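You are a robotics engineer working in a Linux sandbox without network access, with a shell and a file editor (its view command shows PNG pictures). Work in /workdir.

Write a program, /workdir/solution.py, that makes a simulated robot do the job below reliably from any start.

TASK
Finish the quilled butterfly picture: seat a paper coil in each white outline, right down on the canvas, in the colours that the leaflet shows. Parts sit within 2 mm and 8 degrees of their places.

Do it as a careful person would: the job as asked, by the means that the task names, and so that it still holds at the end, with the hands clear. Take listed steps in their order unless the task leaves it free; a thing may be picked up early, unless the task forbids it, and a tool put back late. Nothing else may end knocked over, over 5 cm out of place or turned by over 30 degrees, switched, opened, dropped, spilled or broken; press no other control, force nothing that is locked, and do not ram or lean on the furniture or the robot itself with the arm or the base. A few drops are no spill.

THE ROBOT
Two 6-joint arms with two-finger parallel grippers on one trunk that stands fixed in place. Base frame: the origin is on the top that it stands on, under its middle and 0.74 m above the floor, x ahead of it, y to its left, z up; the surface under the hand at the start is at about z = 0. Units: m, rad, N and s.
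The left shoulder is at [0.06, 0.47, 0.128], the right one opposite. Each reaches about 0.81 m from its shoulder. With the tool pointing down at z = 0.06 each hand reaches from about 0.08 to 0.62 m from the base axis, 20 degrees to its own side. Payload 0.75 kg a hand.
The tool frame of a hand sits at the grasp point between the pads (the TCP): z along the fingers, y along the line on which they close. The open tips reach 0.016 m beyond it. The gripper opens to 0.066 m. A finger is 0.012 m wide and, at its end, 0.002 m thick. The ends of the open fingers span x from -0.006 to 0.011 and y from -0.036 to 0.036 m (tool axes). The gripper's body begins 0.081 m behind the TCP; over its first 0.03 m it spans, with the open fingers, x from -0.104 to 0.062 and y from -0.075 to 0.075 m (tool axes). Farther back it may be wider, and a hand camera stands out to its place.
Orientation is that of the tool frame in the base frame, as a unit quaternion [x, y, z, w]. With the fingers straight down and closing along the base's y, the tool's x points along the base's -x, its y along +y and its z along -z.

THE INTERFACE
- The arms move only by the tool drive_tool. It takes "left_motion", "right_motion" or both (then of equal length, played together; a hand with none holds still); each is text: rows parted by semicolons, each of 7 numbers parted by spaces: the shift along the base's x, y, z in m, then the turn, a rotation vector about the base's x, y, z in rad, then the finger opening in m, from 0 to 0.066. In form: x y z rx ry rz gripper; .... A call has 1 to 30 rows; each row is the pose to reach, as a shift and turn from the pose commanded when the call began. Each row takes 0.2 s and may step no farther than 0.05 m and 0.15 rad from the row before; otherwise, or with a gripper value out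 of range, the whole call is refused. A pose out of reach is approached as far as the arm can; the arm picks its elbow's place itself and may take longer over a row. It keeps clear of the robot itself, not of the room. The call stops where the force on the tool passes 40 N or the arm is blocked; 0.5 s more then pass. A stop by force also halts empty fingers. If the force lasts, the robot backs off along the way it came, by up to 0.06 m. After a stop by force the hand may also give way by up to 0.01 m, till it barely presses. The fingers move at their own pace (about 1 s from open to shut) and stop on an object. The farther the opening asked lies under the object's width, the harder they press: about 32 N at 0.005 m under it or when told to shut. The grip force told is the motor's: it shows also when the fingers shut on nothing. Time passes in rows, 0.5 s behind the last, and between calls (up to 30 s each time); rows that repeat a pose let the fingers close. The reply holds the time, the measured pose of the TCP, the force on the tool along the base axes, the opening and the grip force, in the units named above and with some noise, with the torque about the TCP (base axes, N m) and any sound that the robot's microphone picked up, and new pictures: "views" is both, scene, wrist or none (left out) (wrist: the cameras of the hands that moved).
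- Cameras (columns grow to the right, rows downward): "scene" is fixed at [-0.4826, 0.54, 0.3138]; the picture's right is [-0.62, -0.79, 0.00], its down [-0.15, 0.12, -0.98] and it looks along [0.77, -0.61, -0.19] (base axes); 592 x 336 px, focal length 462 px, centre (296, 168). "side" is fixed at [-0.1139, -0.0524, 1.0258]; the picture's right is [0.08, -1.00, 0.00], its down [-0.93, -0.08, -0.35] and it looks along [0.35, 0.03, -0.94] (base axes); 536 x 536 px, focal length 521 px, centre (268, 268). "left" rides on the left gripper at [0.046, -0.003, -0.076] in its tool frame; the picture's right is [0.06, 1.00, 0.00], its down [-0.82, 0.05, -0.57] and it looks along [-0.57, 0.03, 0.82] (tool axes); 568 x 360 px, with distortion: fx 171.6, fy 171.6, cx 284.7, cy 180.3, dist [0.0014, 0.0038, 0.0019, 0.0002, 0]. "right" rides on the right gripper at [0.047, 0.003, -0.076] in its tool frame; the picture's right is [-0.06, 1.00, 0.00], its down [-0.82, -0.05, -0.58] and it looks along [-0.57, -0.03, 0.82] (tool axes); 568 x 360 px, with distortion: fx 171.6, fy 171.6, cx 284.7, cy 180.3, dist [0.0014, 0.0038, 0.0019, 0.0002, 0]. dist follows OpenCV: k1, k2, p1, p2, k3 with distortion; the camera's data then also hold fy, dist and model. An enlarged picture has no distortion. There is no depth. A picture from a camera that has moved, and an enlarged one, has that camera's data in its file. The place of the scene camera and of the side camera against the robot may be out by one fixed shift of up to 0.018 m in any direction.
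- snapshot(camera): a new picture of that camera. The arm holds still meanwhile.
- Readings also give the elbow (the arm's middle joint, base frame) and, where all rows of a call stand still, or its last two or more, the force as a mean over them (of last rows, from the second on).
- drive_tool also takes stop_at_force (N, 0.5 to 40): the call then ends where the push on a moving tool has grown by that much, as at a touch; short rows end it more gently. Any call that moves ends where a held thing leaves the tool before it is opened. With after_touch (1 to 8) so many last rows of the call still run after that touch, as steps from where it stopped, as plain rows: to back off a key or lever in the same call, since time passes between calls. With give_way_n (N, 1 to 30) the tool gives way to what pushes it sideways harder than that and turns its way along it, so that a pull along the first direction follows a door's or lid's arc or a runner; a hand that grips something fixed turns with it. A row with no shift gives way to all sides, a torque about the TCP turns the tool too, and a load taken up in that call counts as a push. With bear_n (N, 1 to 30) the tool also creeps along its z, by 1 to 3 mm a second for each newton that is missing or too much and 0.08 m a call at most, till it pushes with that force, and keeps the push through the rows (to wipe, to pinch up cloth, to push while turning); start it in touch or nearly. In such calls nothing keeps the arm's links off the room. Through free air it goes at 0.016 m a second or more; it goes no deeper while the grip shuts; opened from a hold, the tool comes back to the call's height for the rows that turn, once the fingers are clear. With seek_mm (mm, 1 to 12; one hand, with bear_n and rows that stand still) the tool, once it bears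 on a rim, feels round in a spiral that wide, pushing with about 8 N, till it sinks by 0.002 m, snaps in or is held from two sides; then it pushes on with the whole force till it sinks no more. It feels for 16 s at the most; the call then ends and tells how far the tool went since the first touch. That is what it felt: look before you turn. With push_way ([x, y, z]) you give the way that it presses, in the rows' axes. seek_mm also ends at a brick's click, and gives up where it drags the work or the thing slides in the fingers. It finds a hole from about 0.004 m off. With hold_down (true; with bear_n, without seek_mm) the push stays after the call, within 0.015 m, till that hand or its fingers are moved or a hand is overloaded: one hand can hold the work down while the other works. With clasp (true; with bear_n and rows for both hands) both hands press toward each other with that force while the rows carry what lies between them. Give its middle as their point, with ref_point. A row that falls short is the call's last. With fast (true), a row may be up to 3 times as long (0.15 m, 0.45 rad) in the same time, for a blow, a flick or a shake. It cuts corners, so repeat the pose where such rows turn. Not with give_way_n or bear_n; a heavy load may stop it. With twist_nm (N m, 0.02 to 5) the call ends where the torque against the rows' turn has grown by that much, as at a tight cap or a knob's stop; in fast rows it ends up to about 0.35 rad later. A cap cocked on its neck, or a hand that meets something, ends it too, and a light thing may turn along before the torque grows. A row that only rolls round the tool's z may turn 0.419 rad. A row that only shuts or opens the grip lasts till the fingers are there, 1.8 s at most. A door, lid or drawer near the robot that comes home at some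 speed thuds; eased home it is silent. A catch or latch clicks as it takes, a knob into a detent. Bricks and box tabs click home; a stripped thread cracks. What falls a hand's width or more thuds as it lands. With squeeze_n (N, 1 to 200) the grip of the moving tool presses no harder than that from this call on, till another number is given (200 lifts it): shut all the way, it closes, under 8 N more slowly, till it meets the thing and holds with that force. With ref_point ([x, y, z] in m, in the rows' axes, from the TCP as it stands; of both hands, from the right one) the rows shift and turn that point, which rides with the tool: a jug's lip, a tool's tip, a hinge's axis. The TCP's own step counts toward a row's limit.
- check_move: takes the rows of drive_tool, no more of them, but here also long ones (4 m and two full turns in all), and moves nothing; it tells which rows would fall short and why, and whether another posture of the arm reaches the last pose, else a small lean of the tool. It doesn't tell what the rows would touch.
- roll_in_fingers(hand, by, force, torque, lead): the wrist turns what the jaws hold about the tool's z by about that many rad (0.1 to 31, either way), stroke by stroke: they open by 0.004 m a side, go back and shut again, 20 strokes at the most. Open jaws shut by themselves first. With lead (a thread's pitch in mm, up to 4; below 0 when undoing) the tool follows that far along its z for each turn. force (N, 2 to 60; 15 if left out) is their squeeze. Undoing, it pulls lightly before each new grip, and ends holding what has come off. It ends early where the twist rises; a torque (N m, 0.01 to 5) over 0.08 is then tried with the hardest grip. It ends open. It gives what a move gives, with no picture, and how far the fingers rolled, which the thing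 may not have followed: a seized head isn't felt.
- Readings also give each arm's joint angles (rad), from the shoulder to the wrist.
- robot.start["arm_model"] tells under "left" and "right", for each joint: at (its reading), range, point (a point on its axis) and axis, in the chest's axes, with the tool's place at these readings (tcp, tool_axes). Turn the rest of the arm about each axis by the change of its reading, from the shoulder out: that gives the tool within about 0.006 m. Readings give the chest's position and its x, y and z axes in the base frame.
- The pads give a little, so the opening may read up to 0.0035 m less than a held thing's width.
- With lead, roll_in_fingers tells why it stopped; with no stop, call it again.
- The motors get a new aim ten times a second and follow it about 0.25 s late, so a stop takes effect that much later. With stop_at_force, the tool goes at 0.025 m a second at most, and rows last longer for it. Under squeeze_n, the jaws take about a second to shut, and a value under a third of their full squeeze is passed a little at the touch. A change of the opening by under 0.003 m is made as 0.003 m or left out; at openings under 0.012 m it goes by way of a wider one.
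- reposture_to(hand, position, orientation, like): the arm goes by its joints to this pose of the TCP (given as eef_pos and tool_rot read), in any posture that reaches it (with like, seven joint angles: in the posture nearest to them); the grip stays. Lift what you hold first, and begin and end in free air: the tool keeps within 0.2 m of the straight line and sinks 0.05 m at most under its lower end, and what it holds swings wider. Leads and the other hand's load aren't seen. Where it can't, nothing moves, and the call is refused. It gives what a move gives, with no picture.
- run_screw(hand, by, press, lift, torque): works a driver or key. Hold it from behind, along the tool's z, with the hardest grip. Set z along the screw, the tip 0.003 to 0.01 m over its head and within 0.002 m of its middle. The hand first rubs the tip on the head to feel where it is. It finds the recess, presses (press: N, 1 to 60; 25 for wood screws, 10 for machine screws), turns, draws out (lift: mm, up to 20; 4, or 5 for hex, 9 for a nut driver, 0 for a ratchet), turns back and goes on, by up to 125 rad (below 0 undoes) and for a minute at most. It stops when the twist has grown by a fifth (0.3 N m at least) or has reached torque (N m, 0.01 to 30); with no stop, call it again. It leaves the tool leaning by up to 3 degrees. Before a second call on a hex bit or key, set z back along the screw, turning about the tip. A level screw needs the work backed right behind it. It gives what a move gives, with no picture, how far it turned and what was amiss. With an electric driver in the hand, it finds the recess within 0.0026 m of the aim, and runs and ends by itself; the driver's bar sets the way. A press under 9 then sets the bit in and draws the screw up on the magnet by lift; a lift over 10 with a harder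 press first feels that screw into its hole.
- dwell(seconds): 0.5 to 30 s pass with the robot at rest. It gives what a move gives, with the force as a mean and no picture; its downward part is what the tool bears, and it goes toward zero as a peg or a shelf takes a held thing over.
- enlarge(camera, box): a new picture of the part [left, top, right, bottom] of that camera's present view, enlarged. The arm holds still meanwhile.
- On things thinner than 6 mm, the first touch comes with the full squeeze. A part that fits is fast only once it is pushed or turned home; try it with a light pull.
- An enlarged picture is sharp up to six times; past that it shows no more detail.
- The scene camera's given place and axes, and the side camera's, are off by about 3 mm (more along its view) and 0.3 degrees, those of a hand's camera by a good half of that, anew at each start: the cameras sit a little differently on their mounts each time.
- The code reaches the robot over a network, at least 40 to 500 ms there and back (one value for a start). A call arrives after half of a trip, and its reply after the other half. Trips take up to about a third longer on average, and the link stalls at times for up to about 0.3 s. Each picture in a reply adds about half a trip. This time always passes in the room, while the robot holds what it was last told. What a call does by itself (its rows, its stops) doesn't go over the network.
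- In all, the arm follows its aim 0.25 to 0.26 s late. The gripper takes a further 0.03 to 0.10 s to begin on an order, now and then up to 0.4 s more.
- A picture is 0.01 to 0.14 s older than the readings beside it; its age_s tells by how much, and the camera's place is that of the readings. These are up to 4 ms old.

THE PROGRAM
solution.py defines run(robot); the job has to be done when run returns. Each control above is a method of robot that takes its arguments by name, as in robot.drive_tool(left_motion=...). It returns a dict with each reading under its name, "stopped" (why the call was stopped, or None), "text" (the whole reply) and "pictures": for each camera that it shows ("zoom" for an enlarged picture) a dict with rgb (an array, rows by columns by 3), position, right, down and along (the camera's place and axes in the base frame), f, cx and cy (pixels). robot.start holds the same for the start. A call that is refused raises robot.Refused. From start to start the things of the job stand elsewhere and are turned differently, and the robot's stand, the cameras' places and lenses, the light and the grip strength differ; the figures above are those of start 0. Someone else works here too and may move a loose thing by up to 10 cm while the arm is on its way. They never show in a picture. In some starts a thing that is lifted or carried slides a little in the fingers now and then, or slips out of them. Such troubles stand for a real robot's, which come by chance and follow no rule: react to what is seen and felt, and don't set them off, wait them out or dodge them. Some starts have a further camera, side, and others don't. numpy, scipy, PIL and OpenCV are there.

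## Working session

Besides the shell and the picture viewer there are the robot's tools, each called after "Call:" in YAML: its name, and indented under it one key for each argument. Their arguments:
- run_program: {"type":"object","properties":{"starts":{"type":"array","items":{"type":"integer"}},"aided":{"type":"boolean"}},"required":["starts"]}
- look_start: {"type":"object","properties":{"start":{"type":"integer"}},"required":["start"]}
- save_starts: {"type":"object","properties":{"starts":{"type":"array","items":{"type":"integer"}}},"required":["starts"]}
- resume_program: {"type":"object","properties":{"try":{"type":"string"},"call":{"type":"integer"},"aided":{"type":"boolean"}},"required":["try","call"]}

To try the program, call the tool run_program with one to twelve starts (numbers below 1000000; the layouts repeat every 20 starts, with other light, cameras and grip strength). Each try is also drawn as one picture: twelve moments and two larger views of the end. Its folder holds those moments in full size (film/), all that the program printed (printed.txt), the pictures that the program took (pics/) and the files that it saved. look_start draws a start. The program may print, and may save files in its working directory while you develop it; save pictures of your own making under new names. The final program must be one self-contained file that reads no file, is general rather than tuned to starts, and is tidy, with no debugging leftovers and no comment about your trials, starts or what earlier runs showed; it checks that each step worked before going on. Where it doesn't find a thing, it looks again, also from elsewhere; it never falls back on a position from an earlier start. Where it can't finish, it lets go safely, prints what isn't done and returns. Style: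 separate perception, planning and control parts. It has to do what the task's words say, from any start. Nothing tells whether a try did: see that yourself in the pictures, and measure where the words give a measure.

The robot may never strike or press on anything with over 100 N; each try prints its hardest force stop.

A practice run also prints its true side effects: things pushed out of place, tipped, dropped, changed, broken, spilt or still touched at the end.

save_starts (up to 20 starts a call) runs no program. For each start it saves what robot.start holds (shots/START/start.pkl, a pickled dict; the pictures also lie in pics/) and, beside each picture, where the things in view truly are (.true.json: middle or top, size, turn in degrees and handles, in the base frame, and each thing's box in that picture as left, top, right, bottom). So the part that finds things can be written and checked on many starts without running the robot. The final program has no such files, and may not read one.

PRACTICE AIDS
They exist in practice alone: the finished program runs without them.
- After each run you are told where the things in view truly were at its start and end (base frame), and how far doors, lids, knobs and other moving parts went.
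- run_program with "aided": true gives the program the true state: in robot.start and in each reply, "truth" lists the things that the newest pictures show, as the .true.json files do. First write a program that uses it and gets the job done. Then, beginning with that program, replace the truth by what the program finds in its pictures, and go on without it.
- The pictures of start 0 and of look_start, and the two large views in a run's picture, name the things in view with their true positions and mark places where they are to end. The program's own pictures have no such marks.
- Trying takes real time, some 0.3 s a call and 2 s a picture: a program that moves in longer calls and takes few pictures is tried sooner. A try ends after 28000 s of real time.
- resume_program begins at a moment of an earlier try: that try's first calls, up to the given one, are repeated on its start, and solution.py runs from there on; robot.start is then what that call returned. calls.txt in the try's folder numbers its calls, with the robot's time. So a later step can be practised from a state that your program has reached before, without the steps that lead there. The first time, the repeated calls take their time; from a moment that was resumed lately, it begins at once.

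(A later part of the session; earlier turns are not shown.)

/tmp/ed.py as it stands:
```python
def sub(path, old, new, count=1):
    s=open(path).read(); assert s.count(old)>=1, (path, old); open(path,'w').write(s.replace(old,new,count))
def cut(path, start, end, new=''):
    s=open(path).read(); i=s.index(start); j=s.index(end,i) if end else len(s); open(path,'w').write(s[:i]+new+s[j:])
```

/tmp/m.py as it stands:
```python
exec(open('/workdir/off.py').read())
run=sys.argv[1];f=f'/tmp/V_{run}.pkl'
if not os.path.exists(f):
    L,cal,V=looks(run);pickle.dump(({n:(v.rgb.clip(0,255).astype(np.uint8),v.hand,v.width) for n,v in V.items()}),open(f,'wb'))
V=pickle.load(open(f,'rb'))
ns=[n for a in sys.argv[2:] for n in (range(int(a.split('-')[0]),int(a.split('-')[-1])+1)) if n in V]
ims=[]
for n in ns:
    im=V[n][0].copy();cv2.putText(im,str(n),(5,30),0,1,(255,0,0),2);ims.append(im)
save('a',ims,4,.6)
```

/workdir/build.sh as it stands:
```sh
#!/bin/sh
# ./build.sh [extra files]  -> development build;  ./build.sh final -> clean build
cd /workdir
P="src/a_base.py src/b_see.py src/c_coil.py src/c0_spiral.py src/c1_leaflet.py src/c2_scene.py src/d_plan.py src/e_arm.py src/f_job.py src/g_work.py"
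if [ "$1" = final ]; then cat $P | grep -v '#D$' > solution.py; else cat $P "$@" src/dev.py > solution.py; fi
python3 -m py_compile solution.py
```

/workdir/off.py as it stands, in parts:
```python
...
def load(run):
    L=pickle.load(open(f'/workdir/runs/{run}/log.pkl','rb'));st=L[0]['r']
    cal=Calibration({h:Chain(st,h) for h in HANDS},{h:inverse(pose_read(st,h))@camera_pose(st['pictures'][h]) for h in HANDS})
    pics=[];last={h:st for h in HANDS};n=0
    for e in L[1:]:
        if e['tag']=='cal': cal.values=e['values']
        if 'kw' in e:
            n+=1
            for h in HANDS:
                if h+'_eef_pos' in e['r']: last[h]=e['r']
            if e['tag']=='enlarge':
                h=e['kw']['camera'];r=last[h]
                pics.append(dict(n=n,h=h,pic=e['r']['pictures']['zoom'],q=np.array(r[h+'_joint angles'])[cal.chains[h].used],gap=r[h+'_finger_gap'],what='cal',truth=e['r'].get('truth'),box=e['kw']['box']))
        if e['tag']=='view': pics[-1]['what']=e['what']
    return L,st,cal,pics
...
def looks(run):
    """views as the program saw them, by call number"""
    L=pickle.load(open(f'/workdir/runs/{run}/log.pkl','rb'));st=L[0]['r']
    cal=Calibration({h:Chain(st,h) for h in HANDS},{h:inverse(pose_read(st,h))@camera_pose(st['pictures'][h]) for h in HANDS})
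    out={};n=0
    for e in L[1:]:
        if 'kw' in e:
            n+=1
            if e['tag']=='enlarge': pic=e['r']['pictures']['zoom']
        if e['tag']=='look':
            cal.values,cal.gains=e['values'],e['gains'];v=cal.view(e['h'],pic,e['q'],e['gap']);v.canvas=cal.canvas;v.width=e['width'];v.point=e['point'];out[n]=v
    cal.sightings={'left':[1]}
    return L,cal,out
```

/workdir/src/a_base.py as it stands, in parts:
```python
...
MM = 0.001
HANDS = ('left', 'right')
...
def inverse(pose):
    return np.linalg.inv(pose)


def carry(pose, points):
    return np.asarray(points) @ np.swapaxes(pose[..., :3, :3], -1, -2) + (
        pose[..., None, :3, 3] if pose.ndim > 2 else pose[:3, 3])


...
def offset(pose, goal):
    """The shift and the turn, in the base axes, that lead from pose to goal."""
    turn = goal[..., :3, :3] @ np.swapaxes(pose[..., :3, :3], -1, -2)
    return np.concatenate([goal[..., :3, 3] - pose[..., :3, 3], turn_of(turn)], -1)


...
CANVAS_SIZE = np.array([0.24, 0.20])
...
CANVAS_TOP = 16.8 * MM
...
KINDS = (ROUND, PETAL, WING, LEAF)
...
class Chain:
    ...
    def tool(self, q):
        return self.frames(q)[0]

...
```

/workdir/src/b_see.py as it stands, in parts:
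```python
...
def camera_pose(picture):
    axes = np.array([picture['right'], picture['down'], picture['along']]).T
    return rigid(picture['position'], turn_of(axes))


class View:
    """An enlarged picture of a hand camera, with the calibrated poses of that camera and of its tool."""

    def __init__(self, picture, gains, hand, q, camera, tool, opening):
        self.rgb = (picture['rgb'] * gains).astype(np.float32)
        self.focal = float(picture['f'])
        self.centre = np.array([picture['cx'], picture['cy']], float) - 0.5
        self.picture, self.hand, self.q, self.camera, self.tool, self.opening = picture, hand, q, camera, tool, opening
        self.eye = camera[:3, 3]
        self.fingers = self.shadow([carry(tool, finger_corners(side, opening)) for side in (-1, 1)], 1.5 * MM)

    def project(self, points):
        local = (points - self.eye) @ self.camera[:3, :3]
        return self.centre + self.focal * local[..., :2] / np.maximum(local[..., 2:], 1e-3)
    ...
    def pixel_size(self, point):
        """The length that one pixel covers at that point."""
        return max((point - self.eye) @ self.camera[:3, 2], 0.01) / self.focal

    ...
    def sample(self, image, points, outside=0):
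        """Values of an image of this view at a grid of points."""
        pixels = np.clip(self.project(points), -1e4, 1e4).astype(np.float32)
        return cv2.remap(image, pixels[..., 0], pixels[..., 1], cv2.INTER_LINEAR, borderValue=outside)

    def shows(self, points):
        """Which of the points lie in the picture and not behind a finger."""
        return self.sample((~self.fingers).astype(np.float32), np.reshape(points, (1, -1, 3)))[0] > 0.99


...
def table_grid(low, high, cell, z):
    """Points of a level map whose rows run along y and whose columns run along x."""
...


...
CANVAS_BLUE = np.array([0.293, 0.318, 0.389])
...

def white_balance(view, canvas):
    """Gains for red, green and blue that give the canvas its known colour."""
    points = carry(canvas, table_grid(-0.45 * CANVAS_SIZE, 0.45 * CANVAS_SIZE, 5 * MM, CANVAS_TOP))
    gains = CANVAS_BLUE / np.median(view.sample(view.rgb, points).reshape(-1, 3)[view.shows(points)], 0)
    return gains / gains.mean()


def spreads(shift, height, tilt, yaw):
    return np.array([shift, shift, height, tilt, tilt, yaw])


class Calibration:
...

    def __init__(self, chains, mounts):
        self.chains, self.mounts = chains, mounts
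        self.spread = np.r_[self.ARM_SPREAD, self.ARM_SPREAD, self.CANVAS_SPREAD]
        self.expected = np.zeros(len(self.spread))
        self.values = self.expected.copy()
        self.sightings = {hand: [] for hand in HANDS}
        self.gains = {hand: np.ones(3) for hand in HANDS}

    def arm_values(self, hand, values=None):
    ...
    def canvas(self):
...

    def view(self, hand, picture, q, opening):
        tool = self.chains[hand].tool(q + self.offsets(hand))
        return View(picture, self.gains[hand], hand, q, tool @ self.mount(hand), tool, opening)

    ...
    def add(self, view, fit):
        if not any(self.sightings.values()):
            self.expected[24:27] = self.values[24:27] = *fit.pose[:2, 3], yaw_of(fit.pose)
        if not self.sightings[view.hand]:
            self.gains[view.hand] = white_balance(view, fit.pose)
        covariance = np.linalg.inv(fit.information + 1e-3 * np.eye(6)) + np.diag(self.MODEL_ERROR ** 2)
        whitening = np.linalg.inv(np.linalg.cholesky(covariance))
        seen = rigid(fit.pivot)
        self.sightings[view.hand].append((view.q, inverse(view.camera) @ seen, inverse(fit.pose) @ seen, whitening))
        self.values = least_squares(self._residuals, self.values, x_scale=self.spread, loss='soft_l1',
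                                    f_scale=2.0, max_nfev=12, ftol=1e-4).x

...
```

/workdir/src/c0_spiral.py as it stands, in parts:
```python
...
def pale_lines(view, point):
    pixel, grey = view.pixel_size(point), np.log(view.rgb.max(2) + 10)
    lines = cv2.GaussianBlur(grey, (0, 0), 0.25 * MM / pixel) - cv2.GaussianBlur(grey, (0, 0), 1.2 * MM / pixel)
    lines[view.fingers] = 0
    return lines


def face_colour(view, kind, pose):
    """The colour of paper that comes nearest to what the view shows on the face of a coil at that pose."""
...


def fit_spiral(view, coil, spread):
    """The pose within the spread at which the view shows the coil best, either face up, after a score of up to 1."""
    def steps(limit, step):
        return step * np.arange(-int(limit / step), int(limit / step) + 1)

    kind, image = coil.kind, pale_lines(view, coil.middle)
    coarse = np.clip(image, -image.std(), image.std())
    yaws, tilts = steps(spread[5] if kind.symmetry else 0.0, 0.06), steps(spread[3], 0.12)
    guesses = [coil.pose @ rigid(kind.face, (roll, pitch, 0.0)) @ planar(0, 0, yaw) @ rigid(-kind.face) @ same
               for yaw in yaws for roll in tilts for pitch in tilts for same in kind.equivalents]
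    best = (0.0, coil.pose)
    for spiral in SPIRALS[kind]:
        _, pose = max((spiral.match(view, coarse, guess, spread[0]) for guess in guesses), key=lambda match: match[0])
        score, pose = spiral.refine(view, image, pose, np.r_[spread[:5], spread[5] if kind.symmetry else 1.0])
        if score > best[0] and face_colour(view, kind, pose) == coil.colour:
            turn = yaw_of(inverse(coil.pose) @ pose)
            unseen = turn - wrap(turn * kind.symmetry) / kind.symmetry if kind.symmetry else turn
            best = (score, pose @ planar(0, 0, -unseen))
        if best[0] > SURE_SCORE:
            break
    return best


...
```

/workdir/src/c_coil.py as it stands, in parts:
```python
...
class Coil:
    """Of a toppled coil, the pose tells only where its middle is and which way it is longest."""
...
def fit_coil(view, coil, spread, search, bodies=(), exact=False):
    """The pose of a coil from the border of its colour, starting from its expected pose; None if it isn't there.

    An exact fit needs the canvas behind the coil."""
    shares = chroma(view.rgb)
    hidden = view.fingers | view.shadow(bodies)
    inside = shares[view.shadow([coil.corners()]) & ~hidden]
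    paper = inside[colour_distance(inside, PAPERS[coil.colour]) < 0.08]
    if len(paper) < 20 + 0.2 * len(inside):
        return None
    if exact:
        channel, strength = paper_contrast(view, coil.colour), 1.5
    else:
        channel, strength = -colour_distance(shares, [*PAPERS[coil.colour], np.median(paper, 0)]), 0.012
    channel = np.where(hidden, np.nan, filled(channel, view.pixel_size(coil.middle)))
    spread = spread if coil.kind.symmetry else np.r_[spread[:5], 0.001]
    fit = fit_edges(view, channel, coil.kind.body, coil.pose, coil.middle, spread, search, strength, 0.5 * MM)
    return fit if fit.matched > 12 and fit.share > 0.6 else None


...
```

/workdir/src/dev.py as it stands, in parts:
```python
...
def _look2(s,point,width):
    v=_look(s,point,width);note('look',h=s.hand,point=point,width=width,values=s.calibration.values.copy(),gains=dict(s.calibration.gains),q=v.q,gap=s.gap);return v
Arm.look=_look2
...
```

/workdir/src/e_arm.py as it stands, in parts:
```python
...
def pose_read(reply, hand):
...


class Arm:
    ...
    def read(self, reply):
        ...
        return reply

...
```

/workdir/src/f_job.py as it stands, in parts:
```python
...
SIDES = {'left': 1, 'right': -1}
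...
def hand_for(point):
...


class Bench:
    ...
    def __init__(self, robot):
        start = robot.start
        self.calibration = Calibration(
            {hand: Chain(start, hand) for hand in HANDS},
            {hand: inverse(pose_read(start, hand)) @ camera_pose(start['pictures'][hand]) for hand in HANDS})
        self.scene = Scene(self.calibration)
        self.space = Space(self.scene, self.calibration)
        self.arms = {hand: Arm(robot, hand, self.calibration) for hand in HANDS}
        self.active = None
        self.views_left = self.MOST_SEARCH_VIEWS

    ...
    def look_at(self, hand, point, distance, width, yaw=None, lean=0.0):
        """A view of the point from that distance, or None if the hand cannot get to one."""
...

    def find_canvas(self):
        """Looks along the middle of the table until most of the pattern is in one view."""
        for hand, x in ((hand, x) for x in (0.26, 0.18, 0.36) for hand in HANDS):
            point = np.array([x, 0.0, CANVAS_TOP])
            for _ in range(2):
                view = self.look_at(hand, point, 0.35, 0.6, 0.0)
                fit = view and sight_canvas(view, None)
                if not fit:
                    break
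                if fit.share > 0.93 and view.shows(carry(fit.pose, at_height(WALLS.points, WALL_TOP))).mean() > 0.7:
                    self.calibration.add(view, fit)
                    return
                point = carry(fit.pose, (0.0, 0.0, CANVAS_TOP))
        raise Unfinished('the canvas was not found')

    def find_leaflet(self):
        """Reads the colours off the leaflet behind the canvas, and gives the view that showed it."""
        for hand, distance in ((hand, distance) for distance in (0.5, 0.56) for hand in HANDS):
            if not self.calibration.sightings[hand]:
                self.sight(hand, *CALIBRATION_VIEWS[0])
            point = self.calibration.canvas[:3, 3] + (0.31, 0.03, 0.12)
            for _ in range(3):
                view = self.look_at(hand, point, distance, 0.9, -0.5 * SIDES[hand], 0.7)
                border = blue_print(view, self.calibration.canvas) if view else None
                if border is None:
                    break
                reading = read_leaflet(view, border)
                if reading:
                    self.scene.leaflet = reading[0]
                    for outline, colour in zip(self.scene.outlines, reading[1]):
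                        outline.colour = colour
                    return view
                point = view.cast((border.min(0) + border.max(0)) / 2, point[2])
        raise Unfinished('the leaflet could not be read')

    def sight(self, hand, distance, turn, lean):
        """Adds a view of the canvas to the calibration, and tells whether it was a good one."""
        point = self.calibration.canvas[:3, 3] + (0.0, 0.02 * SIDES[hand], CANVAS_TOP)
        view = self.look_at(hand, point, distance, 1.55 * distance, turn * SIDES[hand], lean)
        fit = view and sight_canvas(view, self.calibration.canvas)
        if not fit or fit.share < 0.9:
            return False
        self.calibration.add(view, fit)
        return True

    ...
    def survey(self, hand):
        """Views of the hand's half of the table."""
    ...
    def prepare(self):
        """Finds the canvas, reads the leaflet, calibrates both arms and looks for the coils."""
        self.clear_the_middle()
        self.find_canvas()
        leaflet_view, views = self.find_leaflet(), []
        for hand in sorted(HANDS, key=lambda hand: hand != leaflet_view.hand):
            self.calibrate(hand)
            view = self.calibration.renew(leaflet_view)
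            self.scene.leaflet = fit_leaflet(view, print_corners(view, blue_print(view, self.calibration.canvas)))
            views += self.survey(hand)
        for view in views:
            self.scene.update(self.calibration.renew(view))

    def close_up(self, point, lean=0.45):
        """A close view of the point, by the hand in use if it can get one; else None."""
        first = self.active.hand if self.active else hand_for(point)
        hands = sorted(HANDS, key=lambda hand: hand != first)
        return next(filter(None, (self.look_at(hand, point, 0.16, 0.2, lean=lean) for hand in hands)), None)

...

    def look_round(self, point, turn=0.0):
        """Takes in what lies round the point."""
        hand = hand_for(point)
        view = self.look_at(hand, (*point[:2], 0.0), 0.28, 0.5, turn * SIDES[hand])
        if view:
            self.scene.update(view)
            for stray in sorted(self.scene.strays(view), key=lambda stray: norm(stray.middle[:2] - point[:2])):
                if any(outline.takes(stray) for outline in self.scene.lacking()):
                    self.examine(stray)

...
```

```bash
cd /workdir; cat > /tmp/e1.py <<'E'
exec(open('/tmp/ed.py').read())
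B='src/b_see.py'
sub(B,'''class View:
    """An enlarged picture of a hand camera, with the calibrated poses of that camera and of its tool."""

    def __init__(self, picture, gains, hand, q, camera, tool, opening):
        self.rgb = (picture['rgb'] * gains).astype(np.float32)
''','''class Exposure:
    """How a hand camera renders light, judged from a picture whose brightest quarter is the table and whose darkest
    is the fingers. The gains undo its tint and dimness. If it is dazzled, it shows shapes but no true colours."""
    FINGER_GREY = np.array([0.36, 0.33, 0.31])

    def __init__(self, picture):
        pixels = picture['rgb'].reshape(-1, 3)
        dark, bright = np.percentile(pixels[:, 1], (25, 75))
        self.dazzled = bright > 240
        self.gains = np.full(3, max(100 / bright, 1.0))
        self.balance(pixels[pixels[:, 1] <= dark].mean(0), self.FINGER_GREY)

    def balance(self, seen, known):
        """Sets the gains so that the colour seen gets the known shares of red, green and blue."""
        gains = known / seen
        self.gains = gains * self.gains.mean() / gains.mean()


class View:
    """An enlarged picture of a hand camera, with the calibrated poses of that camera and of its tool."""

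    def __init__(self, picture, exposure, hand, q, camera, tool, opening):
        self.rgb = (picture['rgb'] * exposure.gains).astype(np.float32)
        self.dazzled = exposure.dazzled
''')
cut(B,'def white_balance(view, canvas):','def spreads(','''def canvas_colour(view, canvas):
    """The colour that the camera gives the canvas."""
    points = carry(canvas, table_grid(-0.45 * CANVAS_SIZE, 0.45 * CANVAS_SIZE, 5 * MM, CANVAS_TOP))
    return np.median(view.sample(np.float32(view.picture['rgb']), points).reshape(-1, 3)[view.shows(points)], 0)


''')
sub(B,'''    def __init__(self, chains, mounts):
        self.chains, self.mounts = chains, mounts
''','''    def __init__(self, chains, mounts, exposures):
        self.chains, self.mounts, self.exposures = chains, mounts, exposures
''')
sub(B,'''        self.gains = {hand: np.ones(3) for hand in HANDS}
''','')
sub(B,'View(picture, self.gains[hand], hand,','View(picture, self.exposures[hand], hand,')
sub(B,'''        if not self.sightings[view.hand]:
            self.gains[view.hand] = white_balance(view, fit.pose)
''','''        if not (self.sightings[view.hand] or view.dazzled):
            self.exposures[view.hand].balance(canvas_colour(view, fit.pose), CANVAS_BLUE)
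''')
S='src/c0_spiral.py'
sub(S,'''    pixel, grey = view.pixel_size(point), np.log(view.rgb.max(2) + 10)
''','''    pixel, grey = view.pixel_size(point), np.log((view.rgb.min(2) if view.dazzled else view.rgb.max(2)) + 10)
''')
sub(S,'''face_colour(view, kind, pose) == coil.colour:''','''(view.dazzled or face_colour(view, kind, pose) == coil.colour):''')
C='src/c_coil.py'
sub(C,'''    if len(paper) < 20 + 0.2 * len(inside):''','''    if view.dazzled or len(paper) < 20 + 0.2 * len(inside):''')
F='src/f_job.py'
sub(F,'''            {hand: inverse(pose_read(start, hand)) @ camera_pose(start['pictures'][hand]) for hand in HANDS})
''','''            {hand: inverse(pose_read(start, hand)) @ camera_pose(start['pictures'][hand]) for hand in HANDS},
            {hand: Exposure(start['pictures'][hand]) for hand in HANDS})
        # The hands whose cameras can tell colours.
        self.eyes = [hand for hand in HANDS if not self.calibration.exposures[hand].dazzled] or list(HANDS)
''')
sub(F,'for x in (0.26, 0.18, 0.36) for hand in HANDS):','for x in (0.26, 0.18, 0.36) for hand in self.eyes):')
sub(F,'for distance in (0.5, 0.56) for hand in HANDS):','for distance in (0.5, 0.56) for hand in self.eyes):')
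sub(F,'if not fit or fit.share < 0.9:','if not fit or fit.share < (0.75 if view.dazzled else 0.9):')
sub(F,'''            views += self.survey(hand)
''','''            views += self.survey(hand) if hand in self.eyes else []
''')
sub(F,'''        """A close view of the point, by the hand in use if it can get one; else None."""
        first = self.active.hand if self.active else hand_for(point)
        hands = sorted(HANDS, key=lambda hand: hand != first)
''','''        """A close view of the point, by the hand in use if it can get a good one; else None."""
        first = self.active.hand if self.active else hand_for(point)
        hands = sorted(HANDS, key=lambda hand: (hand not in self.eyes, hand != first))
''')
sub(F,'''    def look_round(self, point, turn=0.0):
        """Takes in what lies round the point."""
        hand = hand_for(point)
        view = self.look_at(hand, (*point[:2], 0.0), 0.28, 0.5, turn * SIDES[hand])
''','''    def overview(self, point, turn):
        """A wide view of the point, by the hand on its side or, if that is dazzled, by the other from afar."""
        hand = hand_for(point)
        if hand in self.eyes:
            return self.look_at(hand, point, 0.28, 0.5, turn * SIDES[hand])
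        yaw = (turn + np.pi / 2) * SIDES[hand]
        views = (self.look_at(self.eyes[0], point, distance, 0.5, yaw) for distance in (0.32, 0.42, 0.52))
        return next(filter(None, views), None)

    def look_round(self, point, turn=0.0):
        """Takes in what lies round the point."""
        view = self.overview((*point[:2], 0.0), turn)
''')
sub('src/dev.py','gains=dict(s.calibration.gains)','gains={h:e.gains.copy() for h,e in s.calibration.exposures.items()}')
s=open('off.py').read()
s=s.replace("for h in HANDS})\n","for h in HANDS},{h:Exposure(st['pictures'][h]) for h in HANDS})\n")
s=s.replace("cal.values,cal.gains=e['values'],e['gains'];","cal.values=e['values'];cal.gains=e['gains'];cal.exposures[e['h']].gains=e['gains'][e['h']];")
open('off.py','w').write(s)
E
python3 /tmp/e1.py; ./build.sh; cat > /tmp/a.py <<'E'
exec(open('/workdir/off.py').read())
def ncall(): return 0
def note(*a,**k): pass
STAT=[]
run='039_start500006'
L,cal,V=looks(run)
n=0;rows=[]
pl=pale_lines
for e in L[1:]:
    if 'kw' in e: n+=1
    if e['tag']=='spiral' and V[n].hand=='left' and (not rows or rows[-1][0]!=n):
        v=V[n];k=[k for k in KINDS if k.name==e['kind']][0];c=Coil(k,e['colour'],e['before']);out=[]
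        for f in (lambda r:r.max(2),lambda r:r.min(2),lambda r:r.mean(2)):
            def pale_lines(view, point):
                pixel, grey = view.pixel_size(point), np.log(f(view.rgb) + 10)
                lines = cv2.GaussianBlur(grey, (0, 0), 0.25 * MM / pixel) - cv2.GaussianBlur(grey, (0, 0), 1.2 * MM / pixel)
                lines[view.fingers] = 0
                return lines
            s,p=fit_spiral(v,c,e['spread']);out.append((s,p))
        rows.append((n,));print(n,e['kind'],e['colour'],[round(float(o[0]),2) for o in out],(offset(out[0][1],out[1][1])*U).round(1),(offset(out[0][1],out[2][1])*U).round(1))
E
python3 /tmp/a.py
```

```text
106 petal pink [0.18, 0.17, 0.17] [-0.6  0.2  0.6 -0.4  0.4 -1.5] [-0.5  0.2  0.5 -0.4  0.3 -1.4]
153 petal pink [0.2, 0.19, 0.19] [ 0.5 -0.6 -0.  -0.3 -0.2 -5.5] [ 0.6 -0.6 -0.1 -0.2 -0.2 -5.4]
230 petal purple [0.88, 0.9, 0.9] [-0.   0.  -0.   0.1  0.  -0. ] [-0.  0. -0.  0. -0. -0.]
232 petal purple [0.88, 0.88, 0.89] [-0.  -0.  -0.  -0.1  0.1  0. ] [-0. -0. -0. -0.  0. -0.]
236 petal purple [0.81, 0.86, 0.85] [ 0.1  0.1  0.   0.2 -0.3  0. ] [ 0.1  0.   0.1  0.1 -0.3  0. ]
241 petal purple [0.77, 0.88, 0.85] [ 0.  -0.   0.1  0.2 -0.3 -0. ] [ 0.   0.   0.1  0.2 -0.3 -0. ]
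243 petal purple [0.76, 0.87, 0.84] [ 0.  -0.   0.   0.1 -0.3 -0.1] [ 0.  -0.   0.1  0.1 -0.2 -0. ]
246 petal purple [0.74, 0.87, 0.83] [ 0.1 -0.   0.1  0.1 -0.5 -0.1] [ 0.1  0.   0.1  0.2 -0.4 -0. ]
248 petal purple [0.73, 0.87, 0.83] [ 0.1 -0.   0.1  0.1 -0.4 -0.1] [ 0.1  0.   0.1  0.2 -0.4 -0.1]
251 petal purple [0.73, 0.87, 0.83] [ 0.  -0.   0.1  0.2 -0.3 -0. ] [ 0.   0.   0.1  0.2 -0.2 -0. ]
254 petal purple [0.81, 0.9, 0.87] [ 0.  -0.   0.1 -0.  -0.   0.1] [ 0.  -0.   0.1 -0.  -0.   0.1]
256 petal purple [0.88, 0.91, 0.9] [-0.   0.  -0.   0.1  0.3  0. ] [-0.   0.   0.   0.1  0.2  0. ]
258 petal purple [0.87, 0.89, 0.89] [-0.   0.  -0.1  0.1  0.2  0. ] [-0.   0.  -0.   0.1  0.2  0. ]
262 petal purple [0.85, 0.87, 0.86] [-0.   0.  -0.1  0.1  0.2  0.1] [-0.   0.  -0.   0.1  0.2  0. ]
265 petal purple [0.77, 0.84, 0.82] [ 0.1  0.1 -0.   0.5 -0.3  0.1] [ 0.   0.1  0.   0.4 -0.2  0. ]
267 petal purple [0.79, 0.85, 0.84] [ 0.   0.1 -0.1  0.5 -0.3  0.1] [ 0.   0.1  0.   0.4 -0.2  0. ]
270 petal purple [0.78, 0.87, 0.84] [ 0.1  0.1  0.   0.5 -0.4  0.1] [ 0.   0.   0.   0.3 -0.2  0. ]
273 petal purple [0.79, 0.88, 0.85] [-0.  -0.   0.1 -0.   0.1 -0. ] [-0.  -0.   0.1 -0.   0.1 -0. ]
322 petal pink [0.81, 0.86, 0.84] [ 0.  -0.  -0.2  0.   0.2 -0.1] [-0.  -0.  -0.1  0.   0.1 -0. ]
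324 petal pink [0.81, 0.86, 0.84] [-0.   0.  -0.   0.1  0.2 -0.1] [-0.   0.  -0.   0.1  0.1 -0. ]
328 petal pink [0.8, 0.87, 0.83] [-0.2  0.   0.1  0.1  0.8 -0. ] [-0.1  0.   0.1  0.1  0.5 -0. ]
331 petal pink [0.65, 0.73, 0.69] [-0.   0.   0.   0.3  0.1 -0.1] [-0.   0.1  0.   0.3  0.1 -0. ]
333 petal pink [0.64, 0.73, 0.68] [-0.   0.   0.   0.1  0.2 -0.1] [ 0.  -0.  -0.  -0.1 -0.1 -0.1]
336 petal pink [0.74, 0.83, 0.78] [-0.1  0.2  0.3  0.7  0.5  0. ] [ 0.   0.   0.1  0.1 -0.  -0. ]
339 petal pink [0.79, 0.87, 0.83] [-0.   0.1  0.1  0.2  0.1 -0.1] [-0.   0.   0.1  0.1  0.  -0. ]
360 petal purple [0.88, 0.91, 0.91] [-0. -0.  0. -0.  0.  0.] [-0. -0.  0. -0.  0.  0.]
362 petal purple [0.85, 0.9, 0.89] [ 0.   0.1 -0.1  0.2  0.   0. ] [ 0.   0.  -0.   0.1  0.   0. ]
366 petal purple [0.84, 0.87, 0.87] [ 0.1 -0.1 -0.2 -0.3 -0.   0. ] [ 0.  -0.  -0.1 -0.1  0.1  0. ]
370 petal purple [0.69, 0.8, 0.77] [-0.1 -0.1  0.6 -0.4  0.6  0.2] [-0.1 -0.   0.4 -0.2  0.5  0.2]
372 petal purple [0.66, 0.81, 0.76] [ 0.  -0.1  0.8 -0.4  0.5  0.2] [-0.1 -0.1  0.5 -0.3  0.6  0.2]
375 petal purple [0.7, 0.85, 0.79] [-0.  -0.   0.6 -0.3  0.6  0.2] [-0.1 -0.   0.5 -0.1  0.5  0.2]
378 petal purple [0.78, 0.89, 0.86] [-0.  -0.   0.2 -0.1  0.2  0.1] [-0.  -0.   0.1 -0.1  0.1  0. ]
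382 leaf green [0.91, 0.91, 0.91] [ 0.   0.   0.1  0.  -0.1  0. ] [ 0.  -0.   0.1 -0.1 -0.1  0. ]
384 leaf green [0.91, 0.91, 0.92] [-0.   0.   0.1  0.1  0.   0. ] [ 0.  -0.   0.1 -0.  -0.   0. ]
388 leaf green [0.89, 0.89, 0.9] [ 0.   0.   0.2  0.  -0.1 -0. ] [ 0.  -0.   0.1 -0.1 -0.1 -0. ]
392 leaf green [0.75, 0.79, 0.79] [-0.1 -0.   0.  -0.1  0.2 -0. ] [-0.  -0.   0.  -0.   0.2 -0. ]
394 leaf green [0.79, 0.81, 0.82] [-0.1 -0.1  0.1 -0.2  0.3 -0.1] [-0.  -0.   0.1 -0.   0.2 -0. ]
397 leaf green [0.87, 0.89, 0.89] [-0.  -0.   0.2 -0.2  0.1 -0. ] [-0.  -0.   0.1 -0.1  0.1  0. ]
400 leaf green [0.91, 0.91, 0.92] [-0.  -0.1  0.3 -0.2  0.1 -0. ] [-0.  -0.   0.2 -0.1  0.1 -0. ]
402 petal pink [0.82, 0.83, 0.81] [-0.1  0.1  0.1  0.2  0.3 -0.1] [-0.   0.1  0.   0.1  0.1 -0. ]
404 petal purple [0.73, 0.9, 0.88] [ 0.  -0.   0.  -0.1 -0.2  0.2] [ 0.  -0.   0.  -0.1 -0.2  0.2]
406 petal purple [0.71, 0.88, 0.85] [ 0.  -0.3 -0.3 -0.2 -0.1 -0.1] [ 0.  -0.2 -0.3 -0.2 -0.1 -0. ]
408 wing orange [0.77, 0.87, 0.89] [ 0.1 -0.1 -0.1 -0.2 -0.2 -0. ] [ 0.  -0.1 -0.1 -0.2 -0.1 -0. ]
410 wing orange [0.79, 0.85, 0.87] [ 0.   0.6  0.6  0.9 -0.2 -0.1] [ 0.   0.5  0.5  0.8 -0.2 -0.1]
412 leaf green [0.74, 0.83, 0.82] [-0.  -0.1 -0.1  0.  -0.1  0. ] [-0.  -0.1 -0.1 -0.  -0.   0. ]
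414 leaf green [0.87, 0.89, 0.9] [ 0.  -0.1 -0.1 -0.  -0.1  0. ] [ 0.  -0.  -0.  -0.  -0.1  0. ]
416 wing orange [0.79, 0.84, 0.86] [ 0.   0.1  0.1  0.3 -0.2  0. ] [ 0.   0.1  0.1  0.3 -0.1  0. ]
418 wing orange [0.8, 0.88, 0.9] [ 0.1 -0.  -0.1 -0.  -0.3  0.2] [ 0.1 -0.  -0.1 -0.  -0.3  0.2]
476 round yellow [0.59, 0.77, 0.72] [ 0.1 -0.  -0.1 -0.   0.1  0. ] [ 0.1 -0.  -0.1  0.  -0.1 -0. ]
486 petal pink [0.13, 0.15, 0.14] [ 0.1 -0.  -0.  -0.2 -0.1 -0.1] [ 0.2  0.  -0.1 -0.1 -0.2  0.1]
548 wing orange [0.79, 0.91, 0.89] [-0.2 -0.1  0.2 -0.1  0.8 -0. ] [-0.1 -0.   0.1 -0.1  0.5 -0. ]
574 petal pink [0.79, 0.84, 0.81] [ 0.1 -0.  -0.2  0.  -0.1 -0.1] [ 0.  0. -0.  0.  0. -0.]
576 petal purple [0.73, 0.83, 0.82] [ 0.1  0.  -0.1  0.2 -0.1  0.2] [ 0.   0.  -0.   0.1 -0.1  0.1]
578 petal purple [0.63, 0.83, 0.79] [ 0.1 -0.  -0.  -0.1 -0.1 -0.1] [ 0.1 -0.  -0.  -0.1 -0.1 -0.1]
580 wing orange [0.82, 0.86, 0.88] [ 0.1 -0.1 -0.1 -0.1 -0.2 -0.2] [ 0.2 -0.1 -0.2 -0.  -0.2 -0.1]
582 leaf green [0.76, 0.84, 0.82] [-0.   0.   0.1  0.1  0.  -0. ] [-0. -0.  0.  0.  0. -0.]
584 leaf green [0.74, 0.82, 0.82] [ 0.1 -0.1 -0.2 -0.  -0.1 -0. ] [ 0.1 -0.1 -0.1  0.  -0.1  0. ]
586 wing orange [0.81, 0.86, 0.87] [ 0.  -0.   0.  -0.  -0.  -0.1] [ 0.1 -0.  -0.   0.  -0.1 -0. ]
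588 petal pink [0.79, 0.85, 0.82] [ 0.1 -0.  -0.1  0.2 -0.1 -0. ] [ 0.   0.  -0.   0.2  0.   0. ]
590 petal purple [0.63, 0.85, 0.81] [ 0.   0.  -0.   0.1 -0.1  0.2] [ 0.   0.   0.   0.1 -0.1  0.2]
592 petal purple [0.67, 0.88, 0.85] [ 0.2 -0.3 -0.3 -0.3 -0.2 -0.2] [ 0.1 -0.2 -0.2 -0.2 -0.1 -0.1]
594 leaf green [0.72, 0.82, 0.82] [ 0.1 -0.  -0.1  0.3 -0.2  0.2] [ 0.2 -0.1 -0.3  0.2 -0.3  0.1]
```

Call:
run_program:
  starts: [500006,620026]

```text
start 500006: the program ran to its end; ended at 961 s after 591 calls; force stops 0; side effects: none; picture: runs/047_start500006/film.png
truly, at the start (base frame, m): round coil middle [0.191, 0.278, 0.008], turned -173.0 degrees; petal coil middle [0.485, 0.422, 0.008], turned 67.0 degrees; petal coil middle [0.346, 0.4, 0.008], turned -44.0 degrees; petal coil middle [0.182, -0.127, 0.008], turned 154.0 degrees; petal coil middle [0.114, 0.256, 0.008], turned 78.0 degrees; petal coil middle [0.331, -0.192, 0.008], turned -58.0 degrees; petal coil middle [0.518, 0.309, 0.008], turned -28.0 degrees; leaf coil middle [0.517, -0.008, 0.008], turned -72.0 degrees; leaf coil middle [0.432, -0.137, 0.008], turned -171.0 degrees; wing coil middle [0.299, -0.101, 0.008], turned -162.0 degrees; wing coil middle [0.171, -0.276, 0.008], turned 9.0 degrees; outlined canvas middle [0.33, 0.07, 0.011], turned -90.0 degrees; leaflet middle [0.674, -0.029, 0.133], turned -84.0 degrees
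truly, at the end (base frame, m): round coil middle [0.353, 0.111, 0.025], turned 98.0 degrees; petal coil middle [0.485, 0.422, 0.008], turned 67.0 degrees; petal coil middle [0.374, 0.148, 0.025], turned 60.0 degrees; petal coil middle [0.395, 0.111, 0.025], turned 1.0 degrees; petal coil middle [0.332, 0.148, 0.025], turned 120.0 degrees; petal coil middle [0.373, 0.075, 0.025], turned -60.0 degrees; petal coil middle [0.332, 0.075, 0.025], turned -121.0 degrees; leaf coil middle [0.256, 0.095, 0.025], turned 80.0 degrees; leaf coil middle [0.279, 0.023, 0.025], turned 125.0 degrees; wing coil middle [0.366, -0.024, 0.025], turned -90.0 degrees; wing coil middle [0.384, 0.013, 0.025], turned 40.0 degrees; outlined canvas middle [0.331, 0.069, 0.011], turned -90.0 degrees; ribbon reel middle [0.675, -0.49, 0.011], turned -90.0 degrees
Not done: a petal outline has no coil.
# s s s x x s s s s s s s s s s s s s s s s s s s s s s s s s s s s s s s s s s s s s | 138 r0 0.8 | 158 l9 -0.2 | 178 w8 0.2 | 197 p3 c c 2.7 c c 2.8 c c 3.4 c c -0.3 | 244 p6 -0.7 | 263 p4 c -1.2 | 282 w7 6.3 -0.2 | 310 l10 0.3 | 331 p> | 349 p1 -0.7 | 369 p> | 387 p2 1.4 | 408 s s s s s s s s s s s s s s s s s s s s s s s s s s s s s s s s s s s s s s s s | 499 s s s s s s s s s s s s s s s s s s s s s s s s s s s s s s s s s s s s | 580 || 591 calls

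start 620026: the program ran to its end; ended at 693 s after 514 calls; force stops 0; side effects: none; picture: runs/047_start620026/film.png
truly, at the start (base frame, m): round coil middle [0.191, 0.278, 0.008], turned -173.0 degrees; petal coil middle [0.485, 0.422, 0.008], turned 67.0 degrees; petal coil middle [0.346, 0.4, 0.008], turned -44.0 degrees; petal coil middle [0.182, -0.127, 0.008], turned 154.0 degrees; petal coil middle [0.114, 0.256, 0.008], turned 78.0 degrees; petal coil middle [0.331, -0.192, 0.008], turned -58.0 degrees; petal coil middle [0.518, 0.309, 0.008], turned -28.0 degrees; leaf coil middle [0.517, -0.008, 0.008], turned -72.0 degrees; leaf coil middle [0.432, -0.137, 0.008], turned -171.0 degrees; wing coil middle [0.299, -0.101, 0.008], turned -162.0 degrees; wing coil middle [0.171, -0.276, 0.008], turned 9.0 degrees; ribbon reel middle [0.66, -0.56, 0.011], turned -90.0 degrees; ribbon reel middle [0.675, -0.49, 0.011], turned -90.0 degrees; outlined canvas middle [0.33, 0.07, 0.011], turned -90.0 degrees; varnish tub middle [0.73, -0.39, 0.04], turned -90.0 degrees; ribbon reel middle [0.735, -0.545, 0.011], turned -90.0 degrees
truly, at the end (base frame, m): round coil middle [0.352, 0.111, 0.025], turned 100.0 degrees; petal coil middle [0.373, 0.074, 0.025], turned -60.0 degrees; petal coil middle [0.395, 0.111, 0.025], turned 0.0 degrees; petal coil middle [0.332, 0.075, 0.025], turned -120.0 degrees; petal coil middle [0.31, 0.112, 0.025], turned -179.0 degrees; petal coil middle [0.332, 0.148, 0.025], turned 120.0 degrees; petal coil middle [0.373, 0.147, 0.025], turned 60.0 degrees; leaf coil middle [0.255, 0.094, 0.025], turned -100.0 degrees; leaf coil middle [0.278, 0.023, 0.025], turned -55.0 degrees; wing coil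 middle [0.366, -0.024, 0.025], turned -90.0 degrees; wing coil middle [0.383, 0.013, 0.025], turned 40.0 degrees; outlined canvas middle [0.33, 0.069, 0.011], turned -90.0 degrees
# CUT 141 stopped in row 5 (right hand): the held thing left the tool; the commanded pose is now the measured one []
# DROP 142 [401.37 -86.68  51.56   0.37  -0.47  -8.39]
# | 47 r0 -1.3 | 67 p1 -0.3 | 88 p2 0.0 | 110 p3 0.4 | 130 l9 LOST s | 145 w8 1.6 2.2 0.1 | 180 l9 -0.2 | 200 p4 | 203 p5 LOST s | 208 p5 -0.1 | 228 w7 7.6 4.0 0.3 | 264 p6 3.1 FAIL | 293 l10 h h h h h h FAIL | 345 p> | 365 p4 5.0 -0.0 | 393 l10 h h h h h h FAIL | 443 p> | 461 p6 -0.4 | 482 l10 -0.5 | 501 c c || 514 calls
```

```bash
cd /workdir; awk '/=====/{p=($2==293||$2==393||$2==482)} p' runs/047_start620026/trace.txt | cut -c1-150 | head -70; grep '=====' runs/047_start620026/trace.txt | cut -c1-160; python3 /tmp/m.py 047_start500006 52-136
```

```text
===== 293 left leaf green cost 1.35 10 [520.85  -4.5    0.45   0.     0.   110.01] [   4.77    0.     24.94   -0.   -151.35   -0.  ]
    295 spiral 0.94 [ 0.88 -1.55 -0.8   0.33  0.17 -1.3 ]
    297 spiral 0.94 [ 0.29 -0.3   0.29  0.29  0.16 -0.04]
    stage [ -1.86   1.23 -15.28   0.47   0.16   0.19]
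    down [-0.21 -0.62 -1.97  0.14 -0.12 -0.24]
    down [-0.79 -0.57 -0.46  0.2  -0.03 -0.29]
    grip 0.0196 22.1
    302 spiral 0.95 [ 0.15 -0.08  0.05  0.28  0.16  0.34]
  -- 303 [0. 0.]
    306 spiral 0.91 [-0.07 -0.1   0.49 -0.19  0.11 -0.14]
    exact (38, 0.97) [ 0.07  0.07 -0.78 -0.02  0.01  0.06]
    canvas (21, 1.0) [-0.61 -0.57 -0.45 -0.04  0.06  0.03]
    308 spiral 0.94 [-0.06 -0.1   0.63 -0.19  0.08 -0.03]
    exact (37, 0.89) [ 0.02  0.03 -0.42 -0.03  0.01  0.01]
    canvas (25, 1.0) [-0.27  0.46  0.84 -0.01  0.01 -0.02]
    hover [ -3.91   1.39 -12.41   0.38   0.19  -0.33] tips 10.3
  -- 309 [0. 0.]
    311 spiral 0.91 [-0.08 -0.05  0.62  0.04  0.13 -0.03]
    exact (38, 0.97) [ 0.08  0.12 -0.86 -0.01  0.01  0.06]
    canvas (16, 1.0) [ 0.18 -0.58 -0.59 -0.03  0.05 -0.04]
    313 spiral 0.94 [-0.06 -0.12  0.7  -0.09  0.03 -0.07]
    exact (37, 0.92) [ 0.04  0.07 -0.52 -0.02  0.01  0.06]
    canvas (21, 1.0) [ 0.14  0.14  0.39  0.   -0.   -0.01]
    hover [ -3.72   0.68 -13.46   0.04   0.3   -0.31] tips 10.3
  -- 314 [-0.6  0. ]
    316 spiral 0.91 [-0.07 -0.07  0.66  0.12  0.02 -0.06]
    exact (38, 0.97) [ 0.08  0.12 -0.84 -0.01  0.01  0.01]
    canvas (16, 1.0) [-0.13  0.22 -0.37 -0.03  0.05  0.07]
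    318 spiral 0.92 [-0.07 -0.09  0.76  0.04  0.03 -0.01]
    exact (37, 0.92) [ 0.03  0.02 -0.46 -0.04  0.02  0.02]
    canvas (21, 1.0) [-0.11  0.18  0.39 -0.    0.   -0.  ]
    hover [ -3.88   2.11 -18.24   0.56   0.42  -0.22] tips 10.2
  -- 319 [0.6 0. ]
    321 spiral 0.91 [-0.07 -0.03  0.57  0.04  0.09 -0.03]
    exact (38, 0.95) [ 0.08  0.12 -0.86 -0.02  0.01  0.06]
    canvas (20, 1.0) [-0.05 -0.48 -0.47 -0.01  0.02 -0.04]
    323 spiral 0.94 [-0.06 -0.11  0.7  -0.02  0.02 -0.05]
    exact (37, 0.89) [ 0.03  0.06 -0.51 -0.03  0.01 -0.01]
    canvas (23, 1.0) [ 0.13  0.4   0.48 -0.    0.   -0.  ]
    hover [ -3.98   0.59 -13.96  -0.21   0.25  -0.17] tips 10.2
  -- 324 [0.  0.6]
    326 spiral 0.91 [-0.07 -0.06  0.67  0.07  0.04 -0.02]
    exact (38, 0.97) [ 0.08  0.1  -0.78 -0.    0.01  0.08]
    canvas (17, 1.0) [-0.03 -0.33 -0.55 -0.01  0.03 -0.03]
    328 spiral 0.93 [-0.08 -0.08  0.67  0.04  0.01 -0.06]
    exact (38, 0.92) [ 0.03  0.01 -0.42 -0.03  0.03  0.06]
    canvas (23, 1.0) [-0.04  0.06  0.49 -0.    0.01  0.  ]
    hover [ -3.39   1.6  -16.11   0.15   0.29  -0.39] tips 10.1
  -- 329 [ 0.  -0.6]
    331 spiral 0.91 [-0.05 -0.    0.52  0.13  0.   -0.08]
    exact (38, 0.97) [ 0.08  0.1  -0.84 -0.01  0.01  0.05]
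    canvas (17, 1.0) [-0.03 -0.23 -0.33 -0.02  0.05  0.02]
    333 spiral 0.93 [-0.06 -0.09  0.73 -0.05  0.01 -0.04]
    exact (37, 0.92) [ 0.06  0.01 -0.46 -0.05  0.03  0.1 ]
    canvas (21, 1.0) [ 0.16  0.48  0.46  0.    0.   -0.03]
    hover [ -3.51   2.24 -16.63   0.42   0.35  -0.08] tips 10.1
    337 spiral 0.73 [ 0.27  0.14  1.47  0.38 -0.23 -0.27]
    337 spiral 0.68 False
    lower [ 0.51  0.27  5.34 -0.14 -0.07  0.35] [1.5, -1.2, 3.4]
    lower [-0.68 -0.72  1.6  -0.49  0.19  0.59] [0.9, 0.3, 9.7]
    343 spiral 0.95 [-0.11 -0.95 -0.05  0.58 -0.35  0.66]
===== 393 left leaf green cost 0.11 10 [179.89  69.05  -0.05   0.     0.    60.66] [   2.12    0.     25.07   -0.   -171.41   -0.  ]
    396 spiral 0.93 [-0.15  0.1   0.11 -0.46  0.47 -0.16]
    398 spiral 0.93 [-0.27 -0.02  0.58 -0.41  0.37  0.03]
    stage [ -3.36   1.37 -14.59   0.37  -0.01  -0.04]
    down [-0.68  0.33 -0.62  0.18  0.06 -0.16]
    grip 0.0196 22.8
    402 spiral 0.91 [ 0.64 -0.47 -0.41 -0.3   0.13  0.04]
  -- 403 [0. 0.]
    405 spiral 0.88 [ 0.01  0.11 -0.12 -0.05 -0.03 -0.06]
===== 47 left round yellow cost 0.00 0 [192.45 273.8    0.45   0.     0.     0.  ] [  1.    0.   24.5   0.  180.    0. ]
===== 67 left petal pink cost 0.00 1 [ 486.56  432.58    0.45   -0.     -0.   -111.4 ] [  -1.     0.    24.5 -180.     0.     0. ]
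===== 88 left petal purple cost 0.00 2 [353.58 393.4    0.45   0.     0.   136.75] [  1.    0.   24.5   0.  180.    0. ]
===== 110 left petal purple cost 0.00 3 [526.67 307.3    0.45   0.     0.   153.24] [  -1.     0.    24.5 -180.     0.     0. ]
===== 130 right leaf green cost 0.00 9 [ 433.2  -137.07    0.45    0.      0.     10.97] [  1.    0.   24.5   0.  180.    0. ]
===== 145 right wing orange cost 0.00 8 [ 298.16 -100.18    0.45    0.      0.     20.48] [  1.    0.   24.5   0.  180.    0. ]
===== 180 right leaf green cost 0.00 9 [ 421.44 -117.23    0.45    0.      0.    161.58] [  1.    0.   24.5   0.  180.    0. ]
===== 200 left petal pink cost 0.11 4 [ 117.24  260.42    0.45   -0.     -0.   -100.29] [ -0.14   0.    25.37   0.   171.41   0.  ]
===== 203 left petal pink cost 0.00 5 [ 130.86  260.13    0.44   -0.     -0.   -102.5 ] [  -1.     0.    24.5 -180.     0.     0. ]
===== 208 left petal pink cost 0.00 5 [ 171.2   255.27    0.45   -0.     -0.   -109.72] [  1.    0.   24.5   0.  180.    0. ]
===== 228 right wing orange cost 0.12 7 [ 180.91 -273.63    0.45   -0.     -0.   -169.7 ] [   0.14   -0.     25.37 -179.49    0.     13.49]
===== 264 right petal purple cost 1.12 6 [ 178.1  -120.29    0.45    0.      0.    -25.39] [ -0.14   0.    25.37   0.   171.41   0.  ]
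===== 293 left leaf green cost 1.35 10 [520.85  -4.5    0.45   0.     0.   110.01] [   4.77    0.     24.94   -0.   -151.35   -0.  ]
===== 345 right petal pink cost 2.57 None [ 339.85 -202.81    0.45    0.      0.    122.79] [  1.    0.   21.5   0.  180.    0. ]
===== 365 left petal pink cost 0.45 4 [ 270.53 -109.73   -0.16    0.      0.    -60.17] [ -1.33   0.    25.85   0.   162.81   0.  ]
===== 393 left leaf green cost 0.11 10 [179.89  69.05  -0.05   0.     0.    60.66] [   2.12    0.     25.07   -0.   -171.41   -0.  ]
===== 443 right petal purple cost 2.43 None [180.1   -0.67  -0.24   0.     0.   119.79] [ -2.12   0.    22.07 179.49  -0.    13.49]
===== 461 left petal purple cost 0.30 6 [ 178.73   -1.03    0.22   -0.     -0.   -149.16] [ -2.12   0.    25.07 179.49  -0.    13.49]
===== 482 left leaf green cost 0.16 10 [180.38  70.2   -0.38   0.     0.    -0.27] [   0.14   -0.     25.37 -179.49    0.     13.49]
```

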